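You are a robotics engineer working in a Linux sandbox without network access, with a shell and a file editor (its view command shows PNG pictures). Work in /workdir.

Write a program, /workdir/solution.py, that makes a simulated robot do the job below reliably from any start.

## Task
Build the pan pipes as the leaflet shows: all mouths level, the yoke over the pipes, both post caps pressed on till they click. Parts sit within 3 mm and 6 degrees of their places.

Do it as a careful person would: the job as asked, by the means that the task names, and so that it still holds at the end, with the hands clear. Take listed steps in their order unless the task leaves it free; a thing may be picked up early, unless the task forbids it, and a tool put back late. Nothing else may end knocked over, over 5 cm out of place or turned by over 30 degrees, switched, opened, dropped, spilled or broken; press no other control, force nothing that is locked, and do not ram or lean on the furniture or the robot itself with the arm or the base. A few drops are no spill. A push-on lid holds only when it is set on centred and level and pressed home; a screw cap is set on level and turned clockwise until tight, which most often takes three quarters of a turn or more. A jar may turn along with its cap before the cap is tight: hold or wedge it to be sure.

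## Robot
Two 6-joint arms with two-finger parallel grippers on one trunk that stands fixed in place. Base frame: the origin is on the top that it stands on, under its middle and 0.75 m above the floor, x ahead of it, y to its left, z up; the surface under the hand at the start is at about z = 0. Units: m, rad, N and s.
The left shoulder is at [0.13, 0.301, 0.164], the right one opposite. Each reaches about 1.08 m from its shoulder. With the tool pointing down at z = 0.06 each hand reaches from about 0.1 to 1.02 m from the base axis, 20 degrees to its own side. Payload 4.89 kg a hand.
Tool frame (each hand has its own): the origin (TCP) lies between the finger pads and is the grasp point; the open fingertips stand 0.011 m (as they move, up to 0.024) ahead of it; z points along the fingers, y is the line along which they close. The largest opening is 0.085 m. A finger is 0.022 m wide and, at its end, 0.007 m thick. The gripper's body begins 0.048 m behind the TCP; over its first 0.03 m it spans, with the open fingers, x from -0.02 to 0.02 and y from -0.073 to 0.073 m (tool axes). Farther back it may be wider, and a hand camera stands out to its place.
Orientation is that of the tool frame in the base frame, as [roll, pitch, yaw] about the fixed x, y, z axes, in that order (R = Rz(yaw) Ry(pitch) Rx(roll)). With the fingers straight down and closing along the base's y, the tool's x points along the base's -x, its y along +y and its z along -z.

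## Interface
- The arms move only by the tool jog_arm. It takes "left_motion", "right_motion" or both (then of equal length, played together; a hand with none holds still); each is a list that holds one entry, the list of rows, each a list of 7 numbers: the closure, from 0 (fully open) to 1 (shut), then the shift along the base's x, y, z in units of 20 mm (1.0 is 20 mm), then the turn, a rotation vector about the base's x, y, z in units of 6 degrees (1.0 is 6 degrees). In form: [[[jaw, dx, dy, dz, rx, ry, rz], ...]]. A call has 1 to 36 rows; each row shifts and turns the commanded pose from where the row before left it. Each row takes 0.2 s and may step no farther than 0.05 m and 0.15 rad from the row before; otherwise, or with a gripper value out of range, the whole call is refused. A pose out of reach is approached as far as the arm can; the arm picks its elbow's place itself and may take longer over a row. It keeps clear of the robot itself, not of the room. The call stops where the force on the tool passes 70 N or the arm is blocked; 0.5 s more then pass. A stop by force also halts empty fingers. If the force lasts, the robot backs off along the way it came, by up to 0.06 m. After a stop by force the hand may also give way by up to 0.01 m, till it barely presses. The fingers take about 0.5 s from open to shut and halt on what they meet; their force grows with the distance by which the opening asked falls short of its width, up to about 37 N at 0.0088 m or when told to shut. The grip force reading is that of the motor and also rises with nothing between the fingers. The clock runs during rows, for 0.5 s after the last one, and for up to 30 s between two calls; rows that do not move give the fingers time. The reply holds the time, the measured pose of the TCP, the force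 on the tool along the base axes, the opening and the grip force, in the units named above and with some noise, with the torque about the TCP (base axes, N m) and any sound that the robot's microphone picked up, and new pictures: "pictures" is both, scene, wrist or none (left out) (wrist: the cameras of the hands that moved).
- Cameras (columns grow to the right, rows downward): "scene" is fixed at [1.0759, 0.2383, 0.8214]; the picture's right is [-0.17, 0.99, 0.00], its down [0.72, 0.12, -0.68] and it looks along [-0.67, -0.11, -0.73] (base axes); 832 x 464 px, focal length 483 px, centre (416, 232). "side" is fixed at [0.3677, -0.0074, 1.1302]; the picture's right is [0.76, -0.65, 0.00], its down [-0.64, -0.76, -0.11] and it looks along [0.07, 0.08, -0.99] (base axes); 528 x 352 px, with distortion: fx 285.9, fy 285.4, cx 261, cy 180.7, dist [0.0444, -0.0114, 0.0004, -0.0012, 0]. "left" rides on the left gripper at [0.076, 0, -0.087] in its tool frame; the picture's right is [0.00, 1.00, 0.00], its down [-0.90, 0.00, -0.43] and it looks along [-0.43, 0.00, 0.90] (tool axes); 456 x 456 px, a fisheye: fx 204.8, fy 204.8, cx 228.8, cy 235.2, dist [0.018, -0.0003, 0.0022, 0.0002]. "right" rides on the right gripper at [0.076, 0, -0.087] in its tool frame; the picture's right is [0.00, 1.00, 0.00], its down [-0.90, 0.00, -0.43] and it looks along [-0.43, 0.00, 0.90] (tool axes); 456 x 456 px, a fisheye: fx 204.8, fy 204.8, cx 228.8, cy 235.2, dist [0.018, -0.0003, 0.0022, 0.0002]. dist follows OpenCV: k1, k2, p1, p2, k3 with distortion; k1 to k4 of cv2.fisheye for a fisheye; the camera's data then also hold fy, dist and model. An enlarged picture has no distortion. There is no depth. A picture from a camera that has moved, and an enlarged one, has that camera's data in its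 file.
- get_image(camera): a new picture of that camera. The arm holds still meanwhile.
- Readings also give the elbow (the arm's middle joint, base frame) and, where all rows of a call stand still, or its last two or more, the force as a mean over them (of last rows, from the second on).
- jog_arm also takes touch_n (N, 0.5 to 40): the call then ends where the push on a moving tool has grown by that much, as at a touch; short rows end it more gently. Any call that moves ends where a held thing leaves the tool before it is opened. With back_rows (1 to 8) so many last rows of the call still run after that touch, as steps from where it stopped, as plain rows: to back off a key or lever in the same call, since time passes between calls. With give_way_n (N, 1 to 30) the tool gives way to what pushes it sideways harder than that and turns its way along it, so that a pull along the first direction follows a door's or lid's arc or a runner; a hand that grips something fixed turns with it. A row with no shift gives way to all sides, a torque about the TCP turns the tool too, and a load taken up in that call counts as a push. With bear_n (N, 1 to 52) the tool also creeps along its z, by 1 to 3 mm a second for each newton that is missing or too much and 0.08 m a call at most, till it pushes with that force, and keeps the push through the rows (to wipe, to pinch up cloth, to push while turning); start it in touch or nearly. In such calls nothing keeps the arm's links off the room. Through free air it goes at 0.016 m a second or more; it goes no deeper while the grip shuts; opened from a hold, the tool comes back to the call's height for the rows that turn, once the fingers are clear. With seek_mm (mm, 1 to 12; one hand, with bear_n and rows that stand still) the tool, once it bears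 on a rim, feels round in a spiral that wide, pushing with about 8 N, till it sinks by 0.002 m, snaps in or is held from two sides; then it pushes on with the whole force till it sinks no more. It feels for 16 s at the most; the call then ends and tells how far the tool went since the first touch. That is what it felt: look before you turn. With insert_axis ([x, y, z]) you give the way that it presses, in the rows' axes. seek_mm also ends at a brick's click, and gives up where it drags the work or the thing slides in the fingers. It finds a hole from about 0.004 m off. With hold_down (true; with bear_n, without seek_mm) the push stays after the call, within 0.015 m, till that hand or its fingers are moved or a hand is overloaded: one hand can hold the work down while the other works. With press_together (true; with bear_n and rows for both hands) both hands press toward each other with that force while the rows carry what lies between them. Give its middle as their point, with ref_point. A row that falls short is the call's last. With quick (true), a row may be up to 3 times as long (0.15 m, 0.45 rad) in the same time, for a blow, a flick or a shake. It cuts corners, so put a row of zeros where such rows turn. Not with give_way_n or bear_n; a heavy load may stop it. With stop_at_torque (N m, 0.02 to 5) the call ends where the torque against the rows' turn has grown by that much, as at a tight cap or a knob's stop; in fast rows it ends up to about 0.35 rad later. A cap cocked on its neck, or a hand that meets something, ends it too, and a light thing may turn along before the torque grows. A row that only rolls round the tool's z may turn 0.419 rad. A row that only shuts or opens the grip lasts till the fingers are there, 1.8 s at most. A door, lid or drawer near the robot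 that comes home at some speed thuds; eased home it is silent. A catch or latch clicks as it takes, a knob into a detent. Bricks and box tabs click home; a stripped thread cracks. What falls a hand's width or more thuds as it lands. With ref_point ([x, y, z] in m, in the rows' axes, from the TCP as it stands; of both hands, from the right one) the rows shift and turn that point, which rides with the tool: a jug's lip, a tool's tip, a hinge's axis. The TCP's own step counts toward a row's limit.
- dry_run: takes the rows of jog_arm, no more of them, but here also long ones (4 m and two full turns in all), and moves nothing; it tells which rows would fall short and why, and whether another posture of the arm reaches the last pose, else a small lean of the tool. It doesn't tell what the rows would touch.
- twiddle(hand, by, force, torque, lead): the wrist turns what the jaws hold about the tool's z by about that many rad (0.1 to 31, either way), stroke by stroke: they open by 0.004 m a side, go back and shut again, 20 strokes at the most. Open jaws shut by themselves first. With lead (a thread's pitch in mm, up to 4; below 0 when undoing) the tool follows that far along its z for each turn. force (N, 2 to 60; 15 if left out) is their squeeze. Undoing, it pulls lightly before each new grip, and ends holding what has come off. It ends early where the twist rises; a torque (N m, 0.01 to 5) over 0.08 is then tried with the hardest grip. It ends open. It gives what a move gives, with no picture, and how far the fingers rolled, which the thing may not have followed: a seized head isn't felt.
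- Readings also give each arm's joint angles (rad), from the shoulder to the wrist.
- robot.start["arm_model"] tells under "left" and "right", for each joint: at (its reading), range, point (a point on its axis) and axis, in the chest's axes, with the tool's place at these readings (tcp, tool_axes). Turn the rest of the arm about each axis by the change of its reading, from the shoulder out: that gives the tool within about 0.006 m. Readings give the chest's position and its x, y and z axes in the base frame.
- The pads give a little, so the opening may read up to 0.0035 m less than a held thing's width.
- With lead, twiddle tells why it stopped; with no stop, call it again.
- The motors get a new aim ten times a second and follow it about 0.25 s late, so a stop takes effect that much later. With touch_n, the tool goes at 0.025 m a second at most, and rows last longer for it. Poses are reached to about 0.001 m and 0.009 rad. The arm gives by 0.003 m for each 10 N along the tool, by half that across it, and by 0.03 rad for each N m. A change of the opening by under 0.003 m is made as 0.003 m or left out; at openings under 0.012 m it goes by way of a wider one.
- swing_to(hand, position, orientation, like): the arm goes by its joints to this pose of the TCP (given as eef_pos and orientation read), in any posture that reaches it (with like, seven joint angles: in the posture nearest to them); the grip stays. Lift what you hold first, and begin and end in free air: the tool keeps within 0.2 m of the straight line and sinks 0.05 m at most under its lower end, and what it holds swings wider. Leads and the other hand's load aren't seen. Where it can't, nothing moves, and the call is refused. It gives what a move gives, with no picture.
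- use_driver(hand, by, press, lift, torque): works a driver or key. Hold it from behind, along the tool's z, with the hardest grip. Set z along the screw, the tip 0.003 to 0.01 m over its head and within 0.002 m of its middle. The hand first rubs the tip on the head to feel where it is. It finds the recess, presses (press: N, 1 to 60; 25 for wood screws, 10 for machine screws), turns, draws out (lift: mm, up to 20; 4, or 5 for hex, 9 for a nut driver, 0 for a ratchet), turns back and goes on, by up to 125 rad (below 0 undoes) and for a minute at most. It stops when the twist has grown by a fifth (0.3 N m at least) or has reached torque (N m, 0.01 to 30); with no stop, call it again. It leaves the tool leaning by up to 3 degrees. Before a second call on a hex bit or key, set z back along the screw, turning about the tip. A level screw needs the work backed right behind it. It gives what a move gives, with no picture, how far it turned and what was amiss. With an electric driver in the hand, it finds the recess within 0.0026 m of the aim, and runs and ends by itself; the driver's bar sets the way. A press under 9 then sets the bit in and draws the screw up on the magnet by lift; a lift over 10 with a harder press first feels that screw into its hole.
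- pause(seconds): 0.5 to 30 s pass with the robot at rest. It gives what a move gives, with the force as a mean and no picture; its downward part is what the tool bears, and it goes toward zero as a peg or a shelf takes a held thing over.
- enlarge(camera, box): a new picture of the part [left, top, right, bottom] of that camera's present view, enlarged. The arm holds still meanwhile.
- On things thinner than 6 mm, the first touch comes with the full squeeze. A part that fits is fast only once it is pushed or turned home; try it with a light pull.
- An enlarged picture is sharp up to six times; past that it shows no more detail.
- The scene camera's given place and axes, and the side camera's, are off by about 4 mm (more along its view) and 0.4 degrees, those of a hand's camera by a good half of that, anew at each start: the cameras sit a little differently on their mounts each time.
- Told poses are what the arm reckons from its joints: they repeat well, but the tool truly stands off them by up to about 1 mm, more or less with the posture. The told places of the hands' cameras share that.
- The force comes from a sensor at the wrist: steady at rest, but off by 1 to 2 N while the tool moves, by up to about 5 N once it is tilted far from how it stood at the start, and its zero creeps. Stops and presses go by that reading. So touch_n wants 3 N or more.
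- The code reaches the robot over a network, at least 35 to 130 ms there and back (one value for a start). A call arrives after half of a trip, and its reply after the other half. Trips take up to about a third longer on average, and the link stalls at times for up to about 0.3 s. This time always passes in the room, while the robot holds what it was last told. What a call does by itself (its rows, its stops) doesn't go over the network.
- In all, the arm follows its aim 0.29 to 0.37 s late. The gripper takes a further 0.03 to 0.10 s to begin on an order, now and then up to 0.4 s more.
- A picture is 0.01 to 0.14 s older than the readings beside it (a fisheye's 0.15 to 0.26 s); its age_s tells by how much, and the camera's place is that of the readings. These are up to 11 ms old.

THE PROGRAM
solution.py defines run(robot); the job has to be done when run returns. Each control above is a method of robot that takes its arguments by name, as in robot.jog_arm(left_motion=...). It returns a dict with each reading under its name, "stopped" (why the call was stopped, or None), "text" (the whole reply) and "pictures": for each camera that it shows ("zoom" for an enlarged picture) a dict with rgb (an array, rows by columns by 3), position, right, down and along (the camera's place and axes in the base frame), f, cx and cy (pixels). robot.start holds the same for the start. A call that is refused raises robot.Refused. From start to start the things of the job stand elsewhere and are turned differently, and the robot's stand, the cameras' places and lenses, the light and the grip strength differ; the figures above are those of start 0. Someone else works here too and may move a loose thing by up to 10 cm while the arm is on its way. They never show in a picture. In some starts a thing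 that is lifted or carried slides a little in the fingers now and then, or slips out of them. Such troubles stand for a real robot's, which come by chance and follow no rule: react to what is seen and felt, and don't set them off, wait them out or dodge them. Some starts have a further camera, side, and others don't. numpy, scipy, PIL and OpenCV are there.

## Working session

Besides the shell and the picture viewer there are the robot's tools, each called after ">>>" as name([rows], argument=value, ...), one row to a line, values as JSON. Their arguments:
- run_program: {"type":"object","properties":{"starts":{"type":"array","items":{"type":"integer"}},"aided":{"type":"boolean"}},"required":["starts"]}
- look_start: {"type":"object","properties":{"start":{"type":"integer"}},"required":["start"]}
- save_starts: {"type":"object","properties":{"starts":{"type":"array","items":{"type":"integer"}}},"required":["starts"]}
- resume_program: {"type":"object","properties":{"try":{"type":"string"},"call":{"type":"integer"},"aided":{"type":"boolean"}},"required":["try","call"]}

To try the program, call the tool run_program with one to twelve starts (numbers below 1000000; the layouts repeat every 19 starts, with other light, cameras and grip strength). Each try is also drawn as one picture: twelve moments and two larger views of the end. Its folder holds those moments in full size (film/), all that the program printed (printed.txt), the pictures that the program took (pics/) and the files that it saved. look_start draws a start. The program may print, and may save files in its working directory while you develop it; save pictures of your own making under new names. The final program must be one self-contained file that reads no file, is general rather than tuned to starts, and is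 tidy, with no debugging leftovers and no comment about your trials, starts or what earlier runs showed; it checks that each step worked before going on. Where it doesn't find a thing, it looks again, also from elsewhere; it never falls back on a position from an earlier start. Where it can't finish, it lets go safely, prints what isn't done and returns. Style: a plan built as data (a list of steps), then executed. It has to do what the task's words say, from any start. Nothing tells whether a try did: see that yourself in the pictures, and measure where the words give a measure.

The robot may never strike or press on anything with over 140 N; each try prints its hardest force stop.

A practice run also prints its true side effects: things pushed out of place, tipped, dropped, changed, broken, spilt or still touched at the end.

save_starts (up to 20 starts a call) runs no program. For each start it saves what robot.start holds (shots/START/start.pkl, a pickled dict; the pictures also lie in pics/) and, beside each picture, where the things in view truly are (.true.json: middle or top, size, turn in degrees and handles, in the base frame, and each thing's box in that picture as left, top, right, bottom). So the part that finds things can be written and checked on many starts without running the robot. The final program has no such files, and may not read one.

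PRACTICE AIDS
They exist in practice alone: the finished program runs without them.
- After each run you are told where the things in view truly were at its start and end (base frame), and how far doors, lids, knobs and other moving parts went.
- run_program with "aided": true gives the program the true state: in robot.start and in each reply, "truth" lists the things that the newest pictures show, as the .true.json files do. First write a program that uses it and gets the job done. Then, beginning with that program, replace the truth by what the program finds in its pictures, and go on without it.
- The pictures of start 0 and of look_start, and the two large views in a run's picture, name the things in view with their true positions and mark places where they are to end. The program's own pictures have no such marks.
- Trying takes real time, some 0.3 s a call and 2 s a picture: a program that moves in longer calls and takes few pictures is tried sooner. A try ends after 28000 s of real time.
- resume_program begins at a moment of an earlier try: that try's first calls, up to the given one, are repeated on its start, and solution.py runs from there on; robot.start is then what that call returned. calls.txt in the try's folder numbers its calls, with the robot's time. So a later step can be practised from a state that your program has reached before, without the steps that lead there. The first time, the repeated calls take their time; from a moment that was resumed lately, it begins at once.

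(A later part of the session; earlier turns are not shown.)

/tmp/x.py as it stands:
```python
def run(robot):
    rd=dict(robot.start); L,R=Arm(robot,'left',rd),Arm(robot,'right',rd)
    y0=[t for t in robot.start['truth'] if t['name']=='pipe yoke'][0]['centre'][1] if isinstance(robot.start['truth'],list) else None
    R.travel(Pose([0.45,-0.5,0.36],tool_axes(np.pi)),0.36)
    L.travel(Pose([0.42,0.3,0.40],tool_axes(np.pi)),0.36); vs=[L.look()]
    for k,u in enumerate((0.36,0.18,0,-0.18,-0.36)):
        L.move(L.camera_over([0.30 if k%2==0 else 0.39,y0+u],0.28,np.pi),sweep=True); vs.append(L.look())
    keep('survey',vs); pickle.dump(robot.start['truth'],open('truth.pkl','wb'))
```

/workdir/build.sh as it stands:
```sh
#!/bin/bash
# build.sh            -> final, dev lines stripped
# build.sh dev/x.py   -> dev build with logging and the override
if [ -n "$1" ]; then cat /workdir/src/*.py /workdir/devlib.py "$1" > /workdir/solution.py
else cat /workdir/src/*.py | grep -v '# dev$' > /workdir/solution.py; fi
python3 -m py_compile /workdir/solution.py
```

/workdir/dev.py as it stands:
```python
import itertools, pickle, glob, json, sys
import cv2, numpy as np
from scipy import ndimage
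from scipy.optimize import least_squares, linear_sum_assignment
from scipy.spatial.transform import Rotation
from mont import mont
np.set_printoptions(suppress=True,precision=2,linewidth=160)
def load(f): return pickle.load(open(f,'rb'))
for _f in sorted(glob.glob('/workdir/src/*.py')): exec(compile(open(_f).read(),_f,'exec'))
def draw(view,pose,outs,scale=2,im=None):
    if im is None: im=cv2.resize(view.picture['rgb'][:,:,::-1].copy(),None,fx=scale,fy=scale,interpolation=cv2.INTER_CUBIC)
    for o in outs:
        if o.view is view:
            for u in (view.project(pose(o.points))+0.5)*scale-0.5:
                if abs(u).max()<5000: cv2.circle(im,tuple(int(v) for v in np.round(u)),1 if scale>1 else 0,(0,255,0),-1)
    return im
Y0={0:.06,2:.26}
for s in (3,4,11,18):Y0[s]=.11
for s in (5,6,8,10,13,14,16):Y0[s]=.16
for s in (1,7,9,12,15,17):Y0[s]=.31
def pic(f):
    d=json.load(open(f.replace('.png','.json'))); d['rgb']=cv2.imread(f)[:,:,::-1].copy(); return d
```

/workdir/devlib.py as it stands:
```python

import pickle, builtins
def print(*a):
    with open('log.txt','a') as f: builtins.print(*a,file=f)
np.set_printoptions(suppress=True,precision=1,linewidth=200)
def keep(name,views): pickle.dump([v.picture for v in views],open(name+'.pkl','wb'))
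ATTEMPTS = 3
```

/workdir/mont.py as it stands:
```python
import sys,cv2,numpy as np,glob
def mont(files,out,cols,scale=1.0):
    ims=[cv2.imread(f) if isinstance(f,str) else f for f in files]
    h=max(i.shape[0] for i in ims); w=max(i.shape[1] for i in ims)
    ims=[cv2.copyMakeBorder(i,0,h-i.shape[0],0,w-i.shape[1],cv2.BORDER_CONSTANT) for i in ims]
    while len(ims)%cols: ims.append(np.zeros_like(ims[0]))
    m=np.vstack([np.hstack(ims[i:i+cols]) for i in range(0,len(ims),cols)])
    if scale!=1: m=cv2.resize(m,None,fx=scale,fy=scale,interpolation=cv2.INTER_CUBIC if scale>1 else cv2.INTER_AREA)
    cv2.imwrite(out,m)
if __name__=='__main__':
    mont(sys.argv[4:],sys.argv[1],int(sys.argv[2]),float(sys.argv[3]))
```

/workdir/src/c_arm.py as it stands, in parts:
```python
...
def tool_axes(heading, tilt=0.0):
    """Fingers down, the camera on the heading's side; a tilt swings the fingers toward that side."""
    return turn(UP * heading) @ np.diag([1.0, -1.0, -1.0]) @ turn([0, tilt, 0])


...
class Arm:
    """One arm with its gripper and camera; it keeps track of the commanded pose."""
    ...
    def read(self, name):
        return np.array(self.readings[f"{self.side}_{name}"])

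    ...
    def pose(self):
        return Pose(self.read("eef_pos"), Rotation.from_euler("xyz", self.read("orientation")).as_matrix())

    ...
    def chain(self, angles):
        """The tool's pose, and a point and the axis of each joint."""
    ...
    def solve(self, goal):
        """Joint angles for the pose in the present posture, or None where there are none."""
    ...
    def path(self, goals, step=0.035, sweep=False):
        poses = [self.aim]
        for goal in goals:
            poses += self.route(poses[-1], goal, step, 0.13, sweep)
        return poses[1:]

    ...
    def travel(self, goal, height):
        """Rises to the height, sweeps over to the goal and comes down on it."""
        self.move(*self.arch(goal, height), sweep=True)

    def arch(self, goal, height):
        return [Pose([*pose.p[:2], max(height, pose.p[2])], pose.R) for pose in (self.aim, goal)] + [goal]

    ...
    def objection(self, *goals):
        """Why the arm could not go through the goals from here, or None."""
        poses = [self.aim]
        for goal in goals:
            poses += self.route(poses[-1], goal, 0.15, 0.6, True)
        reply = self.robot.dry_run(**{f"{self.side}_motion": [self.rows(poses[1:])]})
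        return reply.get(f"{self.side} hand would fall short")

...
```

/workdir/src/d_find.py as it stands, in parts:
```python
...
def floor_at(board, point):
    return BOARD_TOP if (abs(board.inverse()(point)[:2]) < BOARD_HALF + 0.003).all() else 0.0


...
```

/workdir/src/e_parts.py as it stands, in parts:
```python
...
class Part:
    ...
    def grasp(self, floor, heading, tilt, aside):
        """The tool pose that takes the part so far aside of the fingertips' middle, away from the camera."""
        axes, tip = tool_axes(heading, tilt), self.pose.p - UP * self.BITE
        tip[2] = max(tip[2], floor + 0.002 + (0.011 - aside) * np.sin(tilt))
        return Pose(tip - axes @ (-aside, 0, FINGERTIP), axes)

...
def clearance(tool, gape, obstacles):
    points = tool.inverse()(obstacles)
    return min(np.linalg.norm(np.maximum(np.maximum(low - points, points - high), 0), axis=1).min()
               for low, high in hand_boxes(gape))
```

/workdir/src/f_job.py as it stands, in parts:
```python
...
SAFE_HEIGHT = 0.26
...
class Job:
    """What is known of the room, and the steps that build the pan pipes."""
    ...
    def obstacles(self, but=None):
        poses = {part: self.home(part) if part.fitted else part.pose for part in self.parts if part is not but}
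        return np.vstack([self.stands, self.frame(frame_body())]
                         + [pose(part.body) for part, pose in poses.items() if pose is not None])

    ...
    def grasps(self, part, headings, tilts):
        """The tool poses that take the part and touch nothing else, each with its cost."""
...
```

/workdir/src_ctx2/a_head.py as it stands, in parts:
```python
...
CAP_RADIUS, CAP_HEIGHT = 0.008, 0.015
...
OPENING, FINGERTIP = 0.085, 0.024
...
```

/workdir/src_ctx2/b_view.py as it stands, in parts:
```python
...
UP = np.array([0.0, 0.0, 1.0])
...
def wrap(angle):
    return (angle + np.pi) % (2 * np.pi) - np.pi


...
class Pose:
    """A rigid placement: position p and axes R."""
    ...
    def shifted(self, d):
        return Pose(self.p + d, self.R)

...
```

>>> run_program(starts=[20,21,22,23])

```text
start 20: the program ran to its end; ended at 479 s after 313 calls; force stops 0; side effects: none; picture: runs/017_start20/film.png
truly, at the start (base frame, m): do pipe middle [0.405, 0.52, 0.096], turned -90.0 degrees; re pipe middle [0.305, 0.1, 0.087], turned -90.0 degrees; mi pipe middle [0.305, 0.59, 0.079], turned -90.0 degrees; fa pipe middle [0.405, 0.03, 0.075], turned -90.0 degrees; sol pipe middle [0.305, 0.52, 0.069], turned -90.0 degrees; la pipe middle [0.305, -0.04, 0.063], turned -90.0 degrees; si pipe middle [0.305, 0.66, 0.057], turned -90.0 degrees; high do pipe middle [0.405, 0.1, 0.055], turned -90.0 degrees; high re pipe middle [0.405, 0.59, 0.051], turned -90.0 degrees; pipe yoke middle [0.215, 0.31, 0.025], turned -90.0 degrees; post cap middle [0.283, 0.379, 0.017], turned -155.0 degrees; post cap middle [0.44, 0.188, 0.017], turned -69.0 degrees; headphones middle [0.122, 0.945, 0.02], turned 100.0 degrees; bar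 lamp arm middle [0.475, 1.096, 0.322], turned to -0.0 degrees (shut 0.0, open 50.0); bar lamp middle [0.475, 0.995, 0.142], turned 0.0 degrees; bar lamp switch middle [0.44, 0.995, 0.023], turned to -0.0 degrees (shut 0.0, open 24.0)
truly, at the end (base frame, m): do pipe middle [0.36, 0.392, 0.11], turned -90.0 degrees; re pipe middle [0.36, 0.372, 0.119], turned -90.0 degrees; mi pipe middle [0.36, 0.351, 0.127], turned -90.0 degrees; fa pipe middle [0.36, 0.331, 0.131], turned -90.0 degrees; sol pipe middle [0.36, 0.31, 0.137], turned -90.0 degrees; la pipe middle [0.36, 0.289, 0.143], turned -90.0 degrees; si pipe middle [0.36, 0.269, 0.148], turned -90.0 degrees; high do pipe middle [0.36, 0.248, 0.151], turned -98.0 degrees; high re pipe middle [0.36, 0.228, 0.155], turned -90.0 degrees; pipe yoke middle [0.36, 0.309, 0.159], turned -90.0 degrees; post cap middle [0.283, 0.379, 0.017], turned -155.0 degrees; post cap middle [0.44, 0.188, 0.017], turned -69.0 degrees; pan pipe frame middle [0.36, 0.31, 0.09], turned -90.0 degrees; electric pencil sharpener start key middle [0.555, 0.462, 0.112], slid to -0.0 (shut 0.0, open 0.003); pan pipe work board middle [0.325, 0.31, 0.016], turned -90.0 degrees; electric pencil sharpener middle [0.59, 0.45, 0.055], turned -90.0 degrees
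truly, parts that move: bar lamp arm turns from 0 (shut) to 50 (open) degrees: -0 at the start, -0 to -0 on the way, -0 at the end; bar lamp switch turns from 0 (shut) to 24 (open) degrees: -0 at the start, -0 to -0 on the way, -0 at the end; electric pencil sharpener start key slides from 0 (shut) to 3 (open) mm: -0 at the start, -0 to -0 on the way, -0 at the end; desk stapler lever turns from 0 (shut) to 20 (open) degrees: -0 at the start, -0 to -0 on the way, -0 at the end; electric pencil sharpener shavings drawer slides from 0 (shut) to 70 (open) mm: 0 at the start, 0 to 0 on the way, 0 at the end; label printer battery cover turns from 0 (shut) to 115 (open) degrees: 0 at the start, 0 to 0 on the way, 0 at the end; label printer letter q key slides from 0 (shut) to 3 (open) mm: -0 at the start, -0 to -0 on the way, -0 at the end; label printer letter w key slides from 0 (shut) to 3 (open) mm: -0 at the start, -0 to -0 on the way, -0 at the end

start 21: the program ran to its end; ended at 515 s after 294 calls; force stops 0; side effects: none; picture: runs/017_start21/film.png
truly, at the start (base frame, m): do pipe middle [0.405, 0.47, 0.096], turned -90.0 degrees; re pipe middle [0.305, 0.05, 0.087], turned -90.0 degrees; mi pipe middle [0.305, 0.54, 0.079], turned -90.0 degrees; fa pipe middle [0.405, -0.02, 0.075], turned -90.0 degrees; sol pipe middle [0.305, 0.47, 0.069], turned -90.0 degrees; la pipe middle [0.305, -0.09, 0.063], turned -90.0 degrees; si pipe middle [0.305, 0.61, 0.057], turned -90.0 degrees; high do pipe middle [0.405, 0.05, 0.055], turned -90.0 degrees; high re pipe middle [0.405, 0.54, 0.051], turned -90.0 degrees; pipe yoke middle [0.215, 0.26, 0.025], turned -90.0 degrees; post cap middle [0.436, 0.494, 0.017], turned -14.0 degrees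; post cap middle [0.359, -0.053, 0.017], turned -99.0 degrees; bar lamp arm middle [0.475, 1.046, 0.322], turned to -0.0 degrees (shut 0.0, open 50.0); bar lamp middle [0.475, 0.945, 0.142], turned 0.0 degrees; bar lamp switch middle [0.44, 0.945, 0.023], turned to -0.0 degrees (shut 0.0, open 24.0); headphones middle [0.122, 0.895, 0.02], turned 100.0 degrees
truly, at the end (base frame, m): do pipe middle [0.36, 0.342, 0.11], turned -90.0 degrees; re pipe middle [0.36, 0.322, 0.119], turned -90.0 degrees; mi pipe middle [0.361, 0.301, 0.127], turned -90.0 degrees; fa pipe middle [0.36, 0.28, 0.131], turned -90.0 degrees; sol pipe middle [0.36, 0.26, 0.137], turned -90.0 degrees; la pipe middle [0.36, 0.24, 0.143], turned -90.0 degrees; si pipe middle [0.36, 0.219, 0.148], turned -90.0 degrees; high do pipe middle [0.36, 0.198, 0.151], turned -90.0 degrees; high re pipe middle [0.36, 0.178, 0.155], turned -90.0 degrees; pipe yoke middle [0.361, 0.259, 0.159], turned -90.0 degrees; post cap middle [0.36, 0.154, 0.171], turned 16.0 degrees; post cap middle [0.36, 0.366, 0.171], turned -69.0 degrees; pan pipe frame middle [0.36, 0.26, 0.09], turned -90.0 degrees; pan pipe work board middle [0.325, 0.26, 0.016], turned -90.0 degrees; desk stapler lever middle [0.609, -0.48, 0.096], turned to -0.0 degrees (shut 0.0, open 20.0); battery charger middle [0.578, 0.17, 0.014], turned -90.0 degrees
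truly, parts that move: bar lamp arm turns from 0 (shut) to 50 (open) degrees: -0 at the start, -0 to -0 on the way, -0 at the end; bar lamp switch turns from 0 (shut) to 24 (open) degrees: -0 at the start, -0 to -0 on the way, -0 at the end; electric pencil sharpener start key slides from 0 (shut) to 3 (open) mm: -0 at the start, -0 to -0 on the way, -0 at the end; desk stapler lever turns from 0 (shut) to 20 (open) degrees: -0 at the start, -0 to -0 on the way, -0 at the end; electric pencil sharpener shavings drawer slides from 0 (shut) to 70 (open) mm: 0 at the start, 0 to 0 on the way, 0 at the end; label printer battery cover turns from 0 (shut) to 115 (open) degrees: 0 at the start, 0 to 0 on the way, 0 at the end; label printer letter q key slides from 0 (shut) to 3 (open) mm: -0 at the start, -0 to -0 on the way, -0 at the end; label printer letter w key slides from 0 (shut) to 3 (open) mm: -0 at the start, -0 to -0 on the way, -0 at the end

start 22: the program ran to its end; ended at 487 s after 300 calls; force stops 0; side effects: none; picture: runs/017_start22/film.png
truly, at the start (base frame, m): do pipe middle [0.405, 0.32, 0.096], turned -90.0 degrees; re pipe middle [0.305, -0.1, 0.087], turned -90.0 degrees; mi pipe middle [0.305, 0.39, 0.079], turned -90.0 degrees; fa pipe middle [0.405, -0.17, 0.075], turned -90.0 degrees; sol pipe middle [0.305, 0.32, 0.069], turned -90.0 degrees; la pipe middle [0.305, -0.24, 0.063], turned -90.0 degrees; si pipe middle [0.305, 0.46, 0.057], turned -90.0 degrees; high do pipe middle [0.405, -0.1, 0.055], turned -90.0 degrees; high re pipe middle [0.405, 0.39, 0.051], turned -90.0 degrees; pipe yoke middle [0.215, 0.11, 0.025], turned -90.0 degrees; post cap middle [0.429, 0.471, 0.017], turned 3.0 degrees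; post cap middle [0.473, -0.117, 0.017], turned -149.0 degrees; electric pencil sharpener start key middle [0.555, 0.262, 0.112], slid to -0.0 (shut 0.0, open 0.003); pan pipe frame middle [0.36, 0.11, 0.09], turned -90.0 degrees; electric pencil sharpener middle [0.59, 0.25, 0.055], turned -90.0 degrees; pan pipe work board middle [0.325, 0.11, 0.016], turned -90.0 degrees
truly, at the end (base frame, m): do pipe middle [0.361, 0.192, 0.11], turned -90.0 degrees; re pipe middle [0.361, 0.171, 0.119], turned -90.0 degrees; mi pipe middle [0.361, 0.151, 0.127], turned -90.0 degrees; fa pipe middle [0.36, 0.131, 0.131], turned -90.0 degrees; sol pipe middle [0.36, 0.11, 0.137], turned -90.0 degrees; la pipe middle [0.361, 0.089, 0.143], turned -90.0 degrees; si pipe middle [0.361, 0.069, 0.148], turned -90.0 degrees; high do pipe middle [0.36, 0.048, 0.151], turned -90.0 degrees; high re pipe middle [0.361, 0.027, 0.155], turned -90.0 degrees; pipe yoke middle [0.361, 0.11, 0.159], turned -90.0 degrees; post cap middle [0.36, 0.216, 0.171], turned 3.0 degrees; post cap middle [0.36, 0.004, 0.171], turned -149.0 degrees; pan pipe frame middle [0.36, 0.11, 0.09], turned -90.0 degrees; pan pipe work board middle [0.325, 0.11, 0.016], turned -90.0 degrees; desk stapler lever middle [0.609, -0.63, 0.096], turned to -0.0 degrees (shut 0.0, open 20.0); battery charger middle [0.578, 0.02, 0.014], turned -90.0 degrees
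truly, parts that move: electric pencil sharpener start key slides from 0 (shut) to 3 (open) mm: -0 at the start, -0 to -0 on the way, -0 at the end; desk stapler lever turns from 0 (shut) to 20 (open) degrees: -0 at the start, -0 to -0 on the way, -0 at the end; label printer letter p key slides from 0 (shut) to 3 (open) mm: -0 at the start, -0 to -0 on the way, -0 at the end; electric pencil sharpener shavings drawer slides from 0 (shut) to 70 (open) mm: 0 at the start, 0 to 0 on the way, 0 at the end; label printer battery cover turns from 0 (shut) to 115 (open) degrees: 0 at the start, 0 to 0 on the way, 0 at the end; label printer letter q key slides from 0 (shut) to 3 (open) mm: -0 at the start, -0 to -0 on the way, -0 at the end; label printer letter w key slides from 0 (shut) to 3 (open) mm: -0 at the start, -0 to -0 on the way, -0 at the end; label printer letter a key slides from 0 (shut) to 3 (open) mm: -0 at the start, -0 to -0 on the way, -0 at the end

start 23: the program ran to its end; ended at 512 s after 310 calls; force stops 0; side effects: none; picture: runs/017_start23/film.png
truly, at the start (base frame, m): do pipe middle [0.405, 0.32, 0.096], turned -90.0 degrees; re pipe middle [0.305, -0.1, 0.087], turned -90.0 degrees; mi pipe middle [0.305, 0.39, 0.079], turned -90.0 degrees; fa pipe middle [0.405, -0.17, 0.075], turned -90.0 degrees; sol pipe middle [0.305, 0.32, 0.069], turned -90.0 degrees; la pipe middle [0.305, -0.24, 0.063], turned -90.0 degrees; si pipe middle [0.305, 0.46, 0.057], turned -90.0 degrees; high do pipe middle [0.405, -0.1, 0.055], turned -90.0 degrees; high re pipe middle [0.405, 0.39, 0.051], turned -90.0 degrees; pipe yoke middle [0.215, 0.11, 0.025], turned -90.0 degrees; post cap middle [0.16, 0.347, 0.017],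 turned 33.0 degrees; post cap middle [0.198, -0.145, 0.017], turned 97.0 degrees; bar lamp arm middle [0.475, 0.896, 0.322], turned to -0.0 degrees (shut 0.0, open 50.0); bar lamp middle [0.475, 0.795, 0.142], turned 0.0 degrees; bar lamp cord middle [0.618, 0.615, 0.007]; pan pipe frame middle [0.36, 0.11, 0.09], turned -90.0 degrees
truly, at the end (base frame, m): do pipe middle [0.36, 0.192, 0.11], turned -90.0 degrees; re pipe middle [0.361, 0.172, 0.119], turned -73.0 degrees; mi pipe middle [0.36, 0.15, 0.127], turned -90.0 degrees; fa pipe middle [0.36, 0.13, 0.131], turned -91.0 degrees; sol pipe middle [0.361, 0.11, 0.137], turned -90.0 degrees; la pipe middle [0.36, 0.09, 0.143], turned -90.0 degrees; si pipe middle [0.36, 0.069, 0.148], turned -72.0 degrees; high do pipe middle [0.36, 0.048, 0.151], turned -90.0 degrees; high re pipe middle [0.361, 0.028, 0.155], turned -90.0 degrees; pipe yoke middle [0.36, 0.11, 0.159], turned -90.0 degrees; post cap middle [0.36, 0.004, 0.171], turned 19.0 degrees; post cap middle [0.36, 0.216, 0.171], turned 97.0 degrees; pan pipe frame middle [0.36, 0.11, 0.09], turned -90.0 degrees; pan pipe work board middle [0.325, 0.11, 0.016], turned -90.0 degrees; desk stapler lever middle [0.609, -0.63, 0.096], turned to -0.0 degrees (shut 0.0, open 20.0); battery charger middle [0.578, 0.02, 0.014], turned -90.0 degrees
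truly, parts that move: bar lamp arm turns from 0 (shut) to 50 (open) degrees: -0 at the start, -0 to -0 on the way, -0 at the end; electric pencil sharpener start key slides from 0 (shut) to 3 (open) mm: -0 at the start, -0 to -0 on the way, -0 at the end; desk stapler lever turns from 0 (shut) to 20 (open) degrees: -0 at the start, -0 to -0 on the way, -0 at the end; electric pencil sharpener shavings drawer slides from 0 (shut) to 70 (open) mm: 0 at the start, 0 to 0 on the way, 0 at the end; label printer battery cover turns from 0 (shut) to 115 (open) degrees: 0 at the start, 0 to 0 on the way, 0 at the end; label printer letter q key slides from 0 (shut) to 3 (open) mm: -0 at the start, -0 to -0 on the way, -0 at the end; label printer letter w key slides from 0 (shut) to 3 (open) mm: -0 at the start, -0 to -0 on the way, -0 at the end; label printer letter a key slides from 0 (shut) to 3 (open) mm: -0 at the start, -0 to -0 on the way, -0 at the end
```

```bash
cd /workdir && cat > summ.sh <<'EOF'
#!/bin/bash
# summ.sh runs/NNN_* : troubles and outliers
for d in "$@"; do echo "== $d"; python3 - "$d" <<'PY'
import sys,re
L=open(sys.argv[1]+'/log.txt').read().split('\n')
step=''
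for l in L:
    if l.startswith('STEP'): step=l.split()[1]
    show=any(k in l for k in ('Trying','GAVE','DONE','Trace','Error','SLIP','HEARD','set down','stir','Letting'))
    nums=[float(x) for x in re.findall(r'-?\d+\.?\d*(?:e-?\d+)?',l)]
    if l.startswith(' held'):
        v=nums[1:]
        if max(map(abs,v[6:9]))>2.5 or v[9]<0.72: show=True
    if l.startswith('  frame') and (max(map(abs,nums[:2]))>1 or nums[3]<0.55): show=True
    if l.startswith(' grasp') and (nums[1]>0 or not l.endswith('None')): show=True; l=l[:60]
    if l.startswith(' after') and nums[3]>2.5: show=True
    if l.startswith('frame') and nums[-1]<0.7: show=True
    if show: print(step,l[:170])
PY
done
EOF
chmod +x summ.sh; ./summ.sh runs/017_*
```

```text
== runs/017_start20
11  grasp yoke 90 22 0.9 None
12  grasp post cap 270 30 1.36 row 8, 9 (row 8: the arm would m
12  grasp post cap 270 30 1.41 row 8, 9 (row 8: the arm would m
12  grasp post cap 270 38 1.42 row 8, 9 (row 8: the arm would m
12  grasp post cap 270 30 1.46 row 8, 9 (row 8: the arm would m
12  grasp post cap 270 38 1.47 row 8, 9 (row 8: the arm would m
12  grasp post cap 270 38 1.52 row 8, 9 (row 8: the arm would m
12 Trying to put on the first cap: the post cap is out of reach.
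12  grasp post cap 270 30 1.36 row 3, 4 (row 3: the arm would m
12  grasp post cap 270 30 1.41 row 3, 4 (row 3: the arm would m
12  grasp post cap 270 38 1.42 row 4, 5 (row 4: the arm would m
12  grasp post cap 270 30 1.46 row 3, 4 (row 3: the arm would m
12  grasp post cap 270 38 1.47 row 4, 5 (row 4: the arm would m
12  grasp post cap 270 38 1.52 row 4, 5 (row 4: the arm would m
12 Trying to put on the first cap: the post cap is out of reach.
12  grasp post cap 270 30 1.37 row 3, 4 (row 3: the arm would m
12  grasp post cap 270 30 1.42 row 3, 4 (row 3: the arm would m
12  grasp post cap 270 38 1.42 row 4, 5 (row 4: the arm would m
12  grasp post cap 270 30 1.47 row 3, 4 (row 3: the arm would m
12  grasp post cap 270 38 1.47 row 4, 5 (row 4: the arm would m
12  grasp post cap 270 38 1.52 row 4, 5 (row 4: the arm would m
12 Trying to put on the first cap: the post cap is out of reach.
12 GAVE UP
== runs/017_start21
5  after [359.6 280.4  67.1] 2.8 None [-0.2 -0.3  0.4]
11  grasp yoke 90 15 0.78 None
13    HEARD snap 460.2 [359.1 365.8 202.5]
15    HEARD snap 506.8 [360.5 153.8 202.4]
16 DONE 514.7
== runs/017_start22
13    HEARD snap 435.4 [358.8 215.4 201.9]
15    HEARD snap 480.0 [359.1   3.2 201.8]
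16 DONE 487.4
== runs/017_start23
11  held 19 [-0.1 -0.2 -6.9] [ 0.  -0.   0.7] [-0.1 -0.2 -6.9] 0.94 0.032 0 0
13    HEARD snap 431.7 [359.9 215.7 202. ]
14  grasp post cap 195 30 1.04 row 6, 7 (row 6: the arm would m
14  grasp post cap 180 30 1.04 row 5, 6 (row 5: the arm would m
14  grasp post cap 165 30 1.05 row 6 (row 6: the arm would meet
14  grasp post cap 150 30 1.04 None
14  set down [ 195.3 -151.1   24. ]
14  grasp post cap 270 0 0.02 row 7, 8 (row 7: the arm would me
14  grasp post cap 255 0 0.02 row 7, 8 (row 7: the arm would me
14  stir [360.2   4.1 181.2] None [ 0.3  0.9 -0.1]
15    HEARD snap 504.5 [360.1   4.  202.4]
16 DONE 512.0
```

```bash
cd /workdir && grep -m3 "grasp post" runs/017_start20/log.txt; grep "would" runs/017_start23/log.txt | tail -3; cat >> dev.py <<'EOF'
def keep(*a): pass
def state(d,n):
    class U(pickle.Unpickler):
        def persistent_load(s,k): return None if k=='robot' else globals()[k]
    job=Job.__new__(Job); job.__dict__.update(U(open(f'/workdir/runs/{d}/state{n}.pkl','rb')).load()); return job
EOF
cat > /tmp/t.py <<'EOF'
exec(open('/workdir/dev.py').read())
job=state('017_start20',12); cap=job.caps[-1]; print(cap.pose.p)
obs=job.obstacles(cap); obs=obs[np.linalg.norm((obs-cap.pose.p)[:,:2],axis=1)<.3]
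for tilt in (-30,-20,0,15,22,30,38,45):
    row=[]
    for h in range(0,360,15):
        t=cap.grasp(.009,np.radians(h),np.radians(abs(tilt)),0.005)
        if tilt<0:
            ax=tool_axes(np.radians(h),np.radians(tilt)); tip=cap.pose.p-UP*.01; t=Pose(tip-ax@(0.005,0,FINGERTIP),ax)
        c=clearance(t,cap.GAPE,obs)
        if c>0: row.append(f"{h}:{c*1000:.0f}{'L' if job.arms[0].solve(t) is not None else ''}{'R' if job.arms[1].solve(t) is not None else ''}")
    print(tilt,' '.join(row))
EOF
python3 /tmp/t.py
```

```text
 grasp post cap 270 30 1.36 row 8, 9 (row 8: the arm would meet the robot's body; short by 0.053 m and 0.0 rad; another posture of the arm reaches the last pose)
 grasp post cap 270 30 1.41 row 8, 9 (row 8: the arm would meet the robot's body; short by 0.054 m and 0.0 rad; another posture of the arm reaches the last pose)
 grasp post cap 270 38 1.42 row 8, 9 (row 8: the arm would meet the robot's body; short by 0.067 m and 0.0 rad; another posture of the arm reaches the last pose)
 grasp post cap 165 30 1.05 row 6 (row 6: the arm would meet the robot's body; short by 0.102 m and 0.0 rad; no clear posture reaches the last pose from here; it does with the tool turned by [-0.105, 0.227, 0.087] rad about the 
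 grasp post cap 270 0 0.02 row 7, 8 (row 7: the arm would meet the other arm; short by 0.017 m and 0.0 rad; no clear posture reaches the last pose from here; it does with the tool turned by [-0.192, -0.192, 0.0] rad about the b
 grasp post cap 255 0 0.02 row 7, 8 (row 7: the arm would meet the other arm; short by 0.027 m and 0.0 rad; no clear posture reaches the last pose from here; it does with the tool turned by [-0.227, -0.122, 0.0] rad about the b
[0.28 0.38 0.02]
-30 90:3L 105:11 120:10 135:11R 150:14R 165:18R 180:24R 195:18R 210:14R 225:11R 240:10R 255:5R
-20 90:3 105:6 120:9R 135:10R 150:12R 165:17R 180:22R 195:17R 210:12R 225:10R 240:8R 255:4R
0 60:1 75:1 90:3R 105:4R 120:6R 135:9R 150:7R 165:8R 180:12R 195:7R 210:6R 225:6R 240:1R 255:1R 270:1R 285:1R
15 60:6 75:2 270:3R 285:4R 300:6R
22 0:8 15:3 30:3 45:6 60:8 75:3 270:3 285:7 300:9R 315:6R 330:3R 345:4R
30 0:24 15:18 30:14 45:11 60:10 75:5 270:3L 285:11 300:10 315:11R 330:14R 345:18R
38 0:20 15:17 30:15 45:13 60:12 75:5 270:4L 285:11 300:12 315:13 330:16R 345:20R
45 0:16 15:14 30:13 45:15 60:13 75:6L 270:4L 285:13 300:13 315:15 330:18R 345:19R
```

```bash
cd /workdir && cat > /tmp/t.py <<'EOF'
import json,glob
exec(open('/workdir/dev.py').read())
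seen={}
for s in range(19):
    caps={}
    for f in glob.glob(f'shots/{s}/pics/*.true.json'):
        for t in json.load(open(f))['things']:
            c=t.get('centre') or t.get('top')
            if t['name']=='post cap': caps[tuple(c[:2])]=1
            elif 'pipe' not in t['name'] and 'key' not in t['name']: seen.setdefault(t['name'],set()).add((round(c[0],2),round(c[1]-Y0[s],2),round(c[2],2),tuple(t.get('size',()))))
    print(s,Y0[s],list(caps))
for k,v in seen.items(): print(k,list(v)[:2])
EOF
python3 /tmp/t.py
```

```text
0 0.06 [(0.371, 0.419), (0.173, 0.074)]
1 0.31 [(0.283, 0.379), (0.44, 0.188)]
2 0.26 [(0.436, 0.494), (0.359, -0.053)]
3 0.11 [(0.429, 0.471), (0.473, -0.117)]
4 0.11 [(0.16, 0.347), (0.198, -0.145)]
5 0.16 [(0.172, 0.272), (0.236, -0.1)]
6 0.16 [(0.197, 0.329), (0.157, 0.232)]
7 0.31 [(0.397, 0.688), (0.289, 0.205)]
8 0.16 [(0.47, 0.278), (0.262, -0.005)]
9 0.31 [(0.471, 0.341), (0.491, 0.246)]
10 0.16 [(0.146, 0.188), (0.287, 0.201)]
11 0.11 [(0.439, 0.34), (0.168, 0.099)]
12 0.31 [(0.147, 0.316), (0.379, 0.149)]
13 0.16 [(0.184, 0.433), (0.429, 0.19)]
14 0.16 [(0.331, 0.556), (0.22, -0.221)]
15 0.31 [(0.46, 0.366), (0.425, -0.027)]
16 0.16 [(0.435, 0.164), (0.249, -0.012)]
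17 0.31 [(0.321, 0.488), (0.48, -0.034)]
18 0.11 [(0.182, 0.415), (0.238, -0.032)]
battery charger [(0.58, -0.09, 0.01, (0.09, 0.115, 0.028))]
battery charger plug [(0.74, -0.16, 0.07, (0.034, 0.036, 0.043))]
electric pencil sharpener [(0.59, 0.14, 0.06, (0.085, 0.11, 0.11))]
label printer battery cover [(0.35, -0.46, 0.03, ())]
bar lamp arm [(0.47, 0.79, 0.32, ())]
bar lamp [(0.47, 0.69, 0.14, (0.11, 0.09, 0.283)), (0.47, 0.68, 0.14, (0.11, 0.09, 0.283))]
bar lamp switch [(0.44, 0.68, 0.02, ())]
headphones [(0.12, 0.64, 0.02, (0.18, 0.181, 0.04))]
bar lamp cord [(0.62, 0.51, 0.01, ())]
bar lamp plug [(0.74, 0.4, 0.07, (0.034, 0.036, 0.043))]
```

View /workdir/runs/017_start23/film.png

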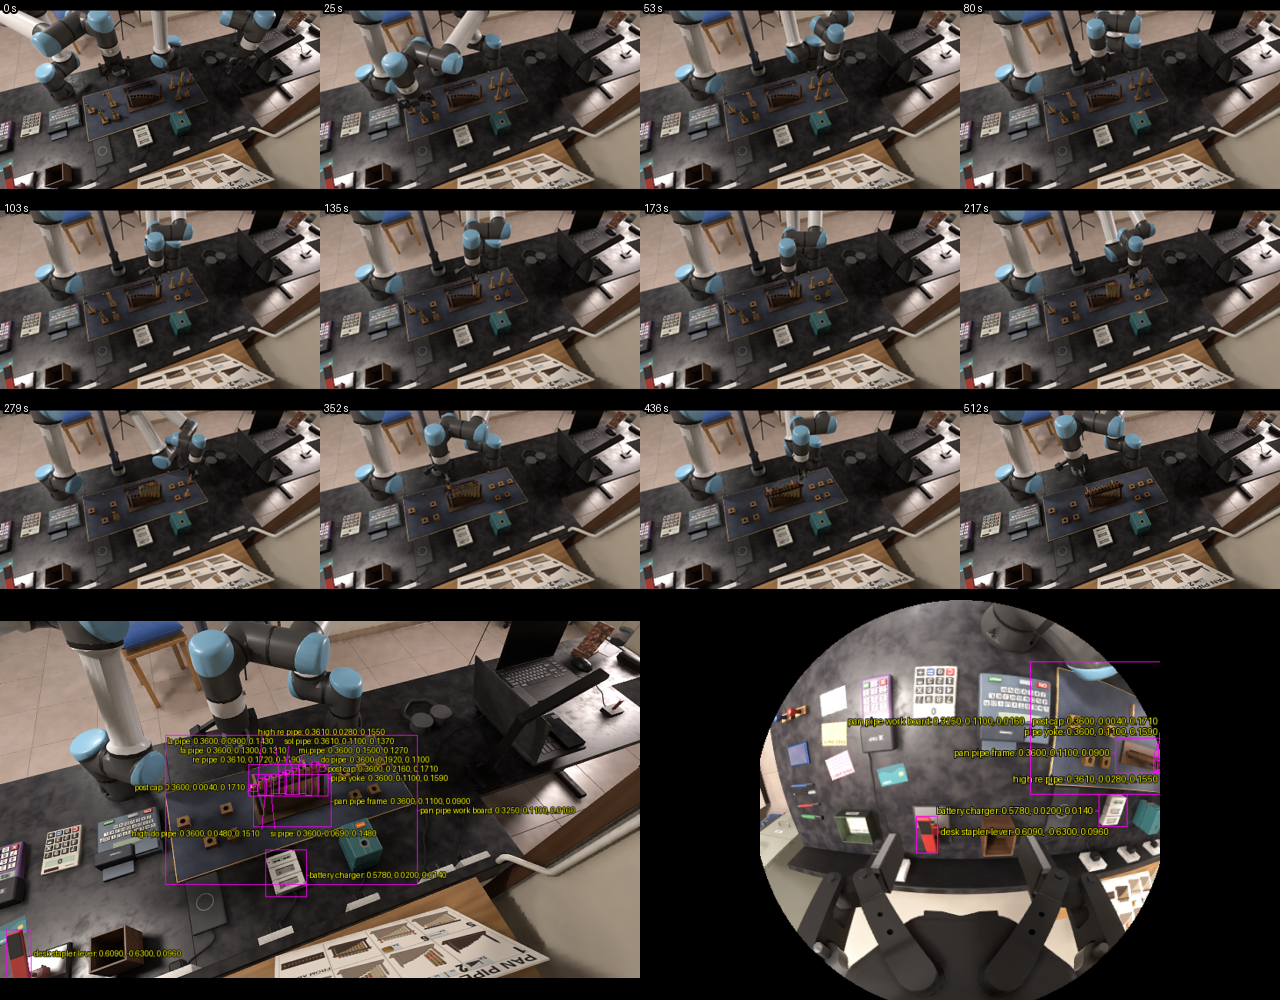

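```bash
cd /workdir && cat > dev/t3.py <<'EOF'
CAPS={0:(.06,[(0.371,0.419),(0.173,0.074)]),1:(.31,[(0.283,0.379),(0.44,0.188)]),5:(.16,[(0.172,0.272),(0.236,-0.1)]),6:(.16,[(0.197,0.329),(0.157,0.232)]),7:(.31,[(0.397,0.688),(0.289,0.205)]),8:(.16,[(0.47,0.278),(0.262,-0.005)]),9:(.31,[(0.471,0.341),(0.491,0.246)]),10:(.16,[(0.146,0.188),(0.287,0.201)]),11:(.11,[(0.439,0.34),(0.168,0.099)]),12:(.31,[(0.147,0.316),(0.379,0.149)]),13:(.16,[(0.184,0.433),(0.429,0.19)]),14:(.16,[(0.331,0.556),(0.22,-0.221)]),15:(.31,[(0.46,0.366),(0.425,-0.027)]),16:(.16,[(0.435,0.164),(0.249,-0.012)]),17:(.31,[(0.321,0.488),(0.48,-0.034)]),18:(.11,[(0.182,0.415),(0.238,-0.032)]),
 30:(.31,[(.25,.3),(.25,.42),(.25,.5),(.2,.5),(.29,.3),(.29,.44),(.17,.38),(.2,.25),(.3,.25)])}
def run(robot):
    class U(pickle.Unpickler):
        def persistent_load(s,k): return robot if k=='robot' else globals()[k]
    job=Job(robot); arms=job.arms
    job.__dict__.update(U(open('/workdir/runs/017_start20/state12.pkl','rb')).load()); job.arms=arms
    f0,b0,s0=job.frame,job.board,job.stands
    def plan(arm,cap,tilts):
        n=0
        for cost,h,t,tool in sorted(job.grasps(cap,np.radians(np.arange(7.5,360,7.5)),np.radians(tilts)),key=lambda o:o[0]+0.1*abs(wrap(o[1]-np.pi))):
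            if arm.solve(tool) is None: continue
            n+=1; why=arm.objection(*arm.arch(tool,SAFE_HEIGHT))
            if not why: return f"h{np.degrees(h):.0f} t{np.degrees(t):.0f} c{cost:.2f} n{n}"
            if n>25: break
        return f"NONE n{n} "+(why[why.index('(')+7:][:40] if n else '')
    def each(arm,only=None):
        out={}
        for k,(y0,caps) in CAPS.items():
            d=np.array([0,y0-.31,0]); job.frame,job.board,job.stands=f0.shifted(d),b0.shifted(d),s0+d
            for c in caps:
                if only is not None and (k,c) not in only: continue
                cap=job.caps[-1]; job.caps[1].pose=None
                cap.pose=Pose((*c,floor_at(job.board,(*c,0))+CAP_HEIGHT))
                out[k,c]=plan(arm,cap,[0,15,22,30,38]); print(arm.side,k,c,out[k,c])
        return out
    L,R=arms
    R.travel(Pose(R.base+(0.36,0.3*R.base[1],0.38),tool_axes(np.pi)),.38)
    L.travel(Pose((.4,.25,.28),tool_axes(np.pi)),.28)
    out=each(L); hard=[k for k,v in out.items() if 't0 ' not in v]
    for park in ((.27,.78,.45),(.5,.62,.6)):
        L.travel(Pose(park,tool_axes(np.pi)),park[2]); print('park',park)
        each(R,hard)
EOF
./build.sh dev/t3.py
```

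```text
(no output)
```

>>> run_program(starts=[0])

```text
start 0: the program crashed; ended at 102 s after 140 calls; force stops 0; side effects: none; picture: runs/018_start0/film.png
truly, at the start (base frame, m): do pipe middle [0.405, 0.27, 0.096], turned -90.0 degrees; re pipe middle [0.305, -0.15, 0.087], turned -90.0 degrees; mi pipe middle [0.305, 0.34, 0.079], turned -90.0 degrees; fa pipe middle [0.405, -0.22, 0.075], turned -90.0 degrees; sol pipe middle [0.305, 0.27, 0.069], turned -90.0 degrees; la pipe middle [0.305, -0.29, 0.063], turned -90.0 degrees; si pipe middle [0.305, 0.41, 0.057], turned -90.0 degrees; high do pipe middle [0.405, -0.15, 0.055], turned -90.0 degrees; high re pipe middle [0.405, 0.34, 0.051], turned -90.0 degrees; pipe yoke middle [0.215, 0.06, 0.025], turned -90.0 degrees; post cap middle [0.371, 0.419, 0.017], turned 10.0 degrees; post cap middle [0.173, 0.074, 0.017], turned 159.0 degrees; electric pencil sharpener start key middle [0.555, 0.212, 0.112], slid to -0.0 (shut 0.0, open 0.003); battery charger middle [0.578, -0.03, 0.014], turned -90.0 degrees; battery charger plug middle [0.745, -0.1, 0.075], turned -90.0 degrees; electric pencil sharpener middle [0.59, 0.2, 0.055], turned -90.0 degrees
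truly, at the end (base frame, m): do pipe middle [0.405, 0.27, 0.096], turned -90.0 degrees; re pipe middle [0.305, -0.15, 0.087], turned -90.0 degrees; mi pipe middle [0.305, 0.34, 0.079], turned -90.0 degrees; fa pipe middle [0.405, -0.22, 0.075], turned -90.0 degrees; sol pipe middle [0.305, 0.27, 0.069], turned -90.0 degrees; la pipe middle [0.305, -0.29, 0.063], turned -90.0 degrees; si pipe middle [0.305, 0.41, 0.057], turned -90.0 degrees; high do pipe middle [0.405, -0.15, 0.055], turned -90.0 degrees; high re pipe middle [0.405, 0.34, 0.051], turned -90.0 degrees; pipe yoke middle [0.215, 0.06, 0.025], turned -90.0 degrees; post cap middle [0.371, 0.419, 0.017], turned 10.0 degrees; post cap middle [0.173, 0.074, 0.017], turned 159.0 degrees; desk stapler lever middle [0.609, -0.68, 0.096], turned to -0.0 degrees (shut 0.0, open 20.0); label printer letter p key middle [0.285, -0.535, 0.026], slid to -0.0 (shut 0.0, open 0.003); label printer letter o key middle [0.285, -0.518, 0.026], slid to -0.0 (shut 0.0, open 0.003); label printer letter i key middle [0.285, -0.501, 0.026], slid to -0.0 (shut 0.0, open 0.003)
truly, parts that move: electric pencil sharpener start key slides from 0 (shut) to 3 (open) mm: -0 at the start, -0 to -0 on the way, -0 at the end; bar lamp arm turns from 0 (shut) to 50 (open) degrees: -0 at the start, -0 to -0 on the way, -0 at the end; electric pencil sharpener shavings drawer slides from 0 (shut) to 70 (open) mm: 0 at the start, 0 to 0 on the way, 0 at the end; desk stapler lever turns from 0 (shut) to 20 (open) degrees: -0 at the start, -0 to -0 on the way, -0 at the end; label printer letter p key slides from 0 (shut) to 3 (open) mm: -0 at the start, -0 to -0 on the way, -0 at the end; label printer letter o key slides from 0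 (shut) to 3 (open) mm: -0 at the start, -0 to -0 on the way, -0 at the end; label printer letter i key slides from 0 (shut) to 3 (open) mm: -0 at the start, -0 to -0 on the way, -0 at the end
Traceback (most recent call last):
  File "solution.py", line 1367, in run
    L.travel(Pose(park,tool_axes(np.pi)),park[2]); print('park',park)
    ~~~~~~~~^^^^^^^^^^^^^^^^^^^^^^^^^^^^^^^^^^^^^
  File "solution.py", line 430, in travel
    self.move(*self.arch(goal, height), sweep=True)
    ~~~~~~~~~^^^^^^^^^^^^^^^^^^^^^^^^^^^^^^^^^^^^^^
  File "solution.py", line 426, in move
    raise Trouble(f"the {self.side} hand fell short: {reply['stopped'] or 'out of reach'}")
<run_path>.Trouble: the left hand fell short: stopped in row 13 (left hand): the arm was blocked (forearm on something outside); the commanded pose is now the measured one
```

```bash
cd /workdir && cat runs/018_start0/log.txt; tail -4 runs/018_start0/calls.txt | cut -c1-300; ls runs/018_start0/film
```

```text
left 0 (0.371, 0.419) h180 t0 c0.04 n1
left 0 (0.173, 0.074) h180 t0 c0.03 n1
left 1 (0.283, 0.379) h82 t38 c2.03 n10
left 1 (0.44, 0.188) h210 t0 c0.10 n1
left 5 (0.172, 0.272) h142 t15 c0.80 n6
left 5 (0.236, -0.1) h180 t0 c0.02 n1
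left 6 (0.197, 0.329) h165 t22 c0.92 n5
left 6 (0.157, 0.232) h172 t15 c0.80 n3
left 7 (0.397, 0.688) h180 t0 c0.02 n1
left 7 (0.289, 0.205) h180 t0 c0.28 n1
left 8 (0.47, 0.278) h142 t0 c0.03 n1
left 8 (0.262, -0.005) h180 t0 c0.06 n1
left 9 (0.471, 0.341) h120 t0 c0.04 n1
left 9 (0.491, 0.246) h180 t0 c0.06 n1
left 10 (0.146, 0.188) h180 t15 c1.06 n1
left 10 (0.287, 0.201) h180 t0 c0.21 n1
left 11 (0.439, 0.34) h195 t0 c0.09 n1
left 11 (0.168, 0.099) h180 t0 c0.02 n1
left 12 (0.147, 0.316) NONE n2  the arm would meet the robot's body; sh
left 12 (0.379, 0.149) h165 t15 c0.90 n1
left 13 (0.184, 0.433) h180 t38 c1.19 n14
left 13 (0.429, 0.19) h7 t0 c0.52 n1
left 14 (0.331, 0.556) h210 t0 c0.08 n1
left 14 (0.22, -0.221) NONE n26  the arm would meet the other arm; short
left 15 (0.46, 0.366) h120 t0 c0.06 n1
left 15 (0.425, -0.027) h180 t0 c0.06 n1
left 16 (0.435, 0.164) h7 t0 c0.23 n1
left 16 (0.249, -0.012) h180 t0 c0.03 n1
left 17 (0.321, 0.488) h112 t0 c0.10 n1
left 17 (0.48, -0.034) h180 t0 c0.02 n1
left 18 (0.182, 0.415) h172 t38 c1.19 n14
left 18 (0.238, -0.032) h180 t0 c0.04 n1
left 30 (0.25, 0.3) h180 t15 c0.95 n1
left 30 (0.25, 0.42) h225 t22 c1.01 n8
left 30 (0.25, 0.5) h180 t15 c0.80 n1
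left 30 (0.2, 0.5) h180 t22 c0.93 n1
left 30 (0.29, 0.3) h180 t0 c0.31 n1
left 30 (0.29, 0.44) h270 t15 c0.93 n1
left 30 (0.17, 0.38) NONE n18  the arm would meet the robot's body; sh
left 30 (0.2, 0.25) h105 t15 c0.84 n1
left 30 (0.3, 0.25) h38 t38 c1.76 n1
137 91.3 s dry_run
138 94.5 s dry_run
139 98.1 s dry_run
140 101.9 s jog_arm
00_0s.png
01_7s.png
02_19s.png
03_24s.png
04_35s.png
05_43s.png
06_58s.png
07_65s.png
08_78s.png
09_84s.png
10_98s.png
11_102s.png
```

View /workdir/runs/018_start0/film.png

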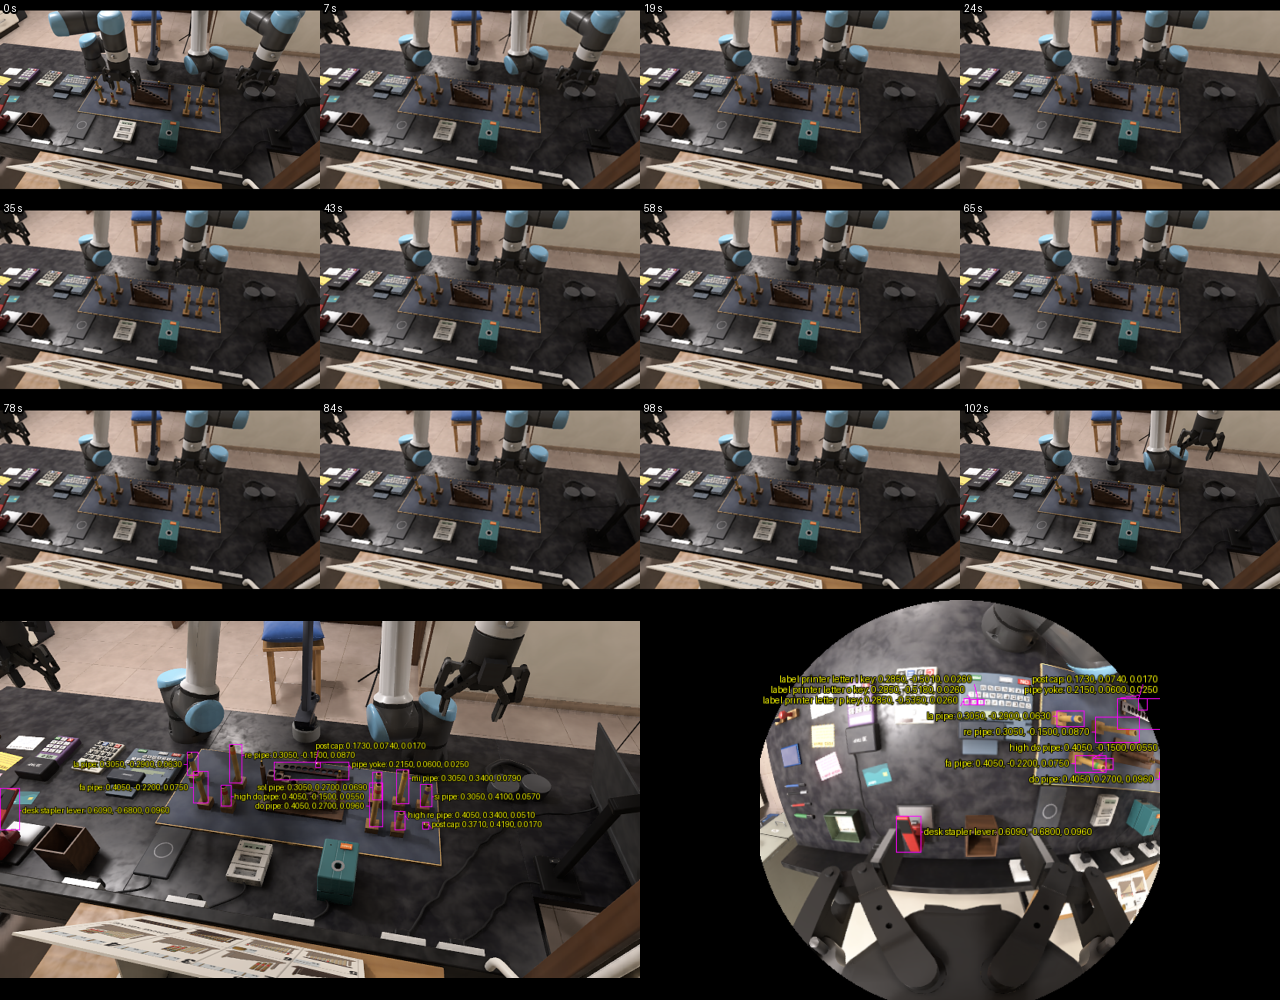

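```bash
cd /workdir && cat > /tmp/t.py <<'EOF'
exec(open('/workdir/dev.py').read())
job=state('017_start20',12); L=job.arms[0]
s=load('shots/0/start.pkl')
class R: start=s
L=Arm(R,'left',dict(s))
a=Pose((.4,.25,.28),tool_axes(np.pi)); L.aim=a
P=L.path(L.arch(Pose((.27,.78,.45),tool_axes(np.pi)),.45),sweep=True)
for k in (0,4,8,10,11,12,13):
    q=L.solve(P[k]); t,pts,ax=L.chain(q); print(k+1,t.p,q); print(pts[1:].T)
print(s['arm_model']['left']['point'])
EOF
python3 /tmp/t.py; python3 mont.py v/t.png 2 1.2 runs/018_start0/film/11_102s.png start0/pics/000_side.png start0/pics/000_left.png start0/pics/000_right.png
```

```text
1 [0.4  0.25 0.31] [ 0.1  -0.33  1.92  1.6   1.57  0.1 ]
[[ 0.05 -0.08  0.31  0.3   0.4 ]
 [ 0.28  0.43  0.39  0.26  0.25]
 [ 0.16  0.57  0.56  0.56  0.46]]
5 [0.4  0.25 0.45] [ 0.1  -0.28  1.54  1.26  1.57  0.1 ]
[[ 0.05 -0.06  0.31  0.3   0.4 ]
 [ 0.28  0.43  0.39  0.26  0.25]
 [ 0.16  0.57  0.69  0.69  0.59]]
9 [0.45 0.37 0.45] [-0.22 -0.26  1.53  1.27  1.57 -0.22]
[[ 0.09 -0.05  0.32  0.35  0.45]
 [ 0.29  0.39  0.47  0.35  0.37]
 [ 0.16  0.57  0.69  0.69  0.59]]
11 [0.45 0.44 0.45] [-0.39 -0.25  1.52  1.27  1.57 -0.39]
[[ 0.11 -0.04  0.31  0.36  0.45]
 [ 0.29  0.37  0.51  0.4   0.44]
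 [ 0.16  0.58  0.69  0.69  0.59]]
12 [0.45 0.47 0.45] [-0.47 -0.25  1.52  1.27  1.57 -0.47]
[[ 0.12 -0.03  0.3   0.36  0.45]
 [ 0.3   0.37  0.54  0.42  0.47]
 [ 0.16  0.58  0.69  0.69  0.59]]
13 [0.45 0.5  0.45] [-0.55 -0.24  1.51  1.27  1.57 -0.55]
[[ 0.13 -0.02  0.3   0.36  0.45]
 [ 0.3   0.36  0.56  0.45  0.5 ]
 [ 0.16  0.58  0.69  0.69  0.59]]
14 [0.44 0.53 0.45] [-0.63 -0.24  1.51  1.27  1.57 -0.63]
[[ 0.14 -0.02  0.29  0.36  0.44]
 [ 0.31  0.36  0.58  0.47  0.53]
 [ 0.16  0.58  0.69  0.69  0.59]]
[[0.06, 0.42, 0.0], [0.1301, 0.3011, 0.0], [0.1301, 0.3011, 0.0], [-0.0157, 0.3672, 0.4149], [0.3215, 0.5661, 0.3945], [0.386, 0.4567, 0.3945], [0.4721, 0.5075, 0.2944]]
```

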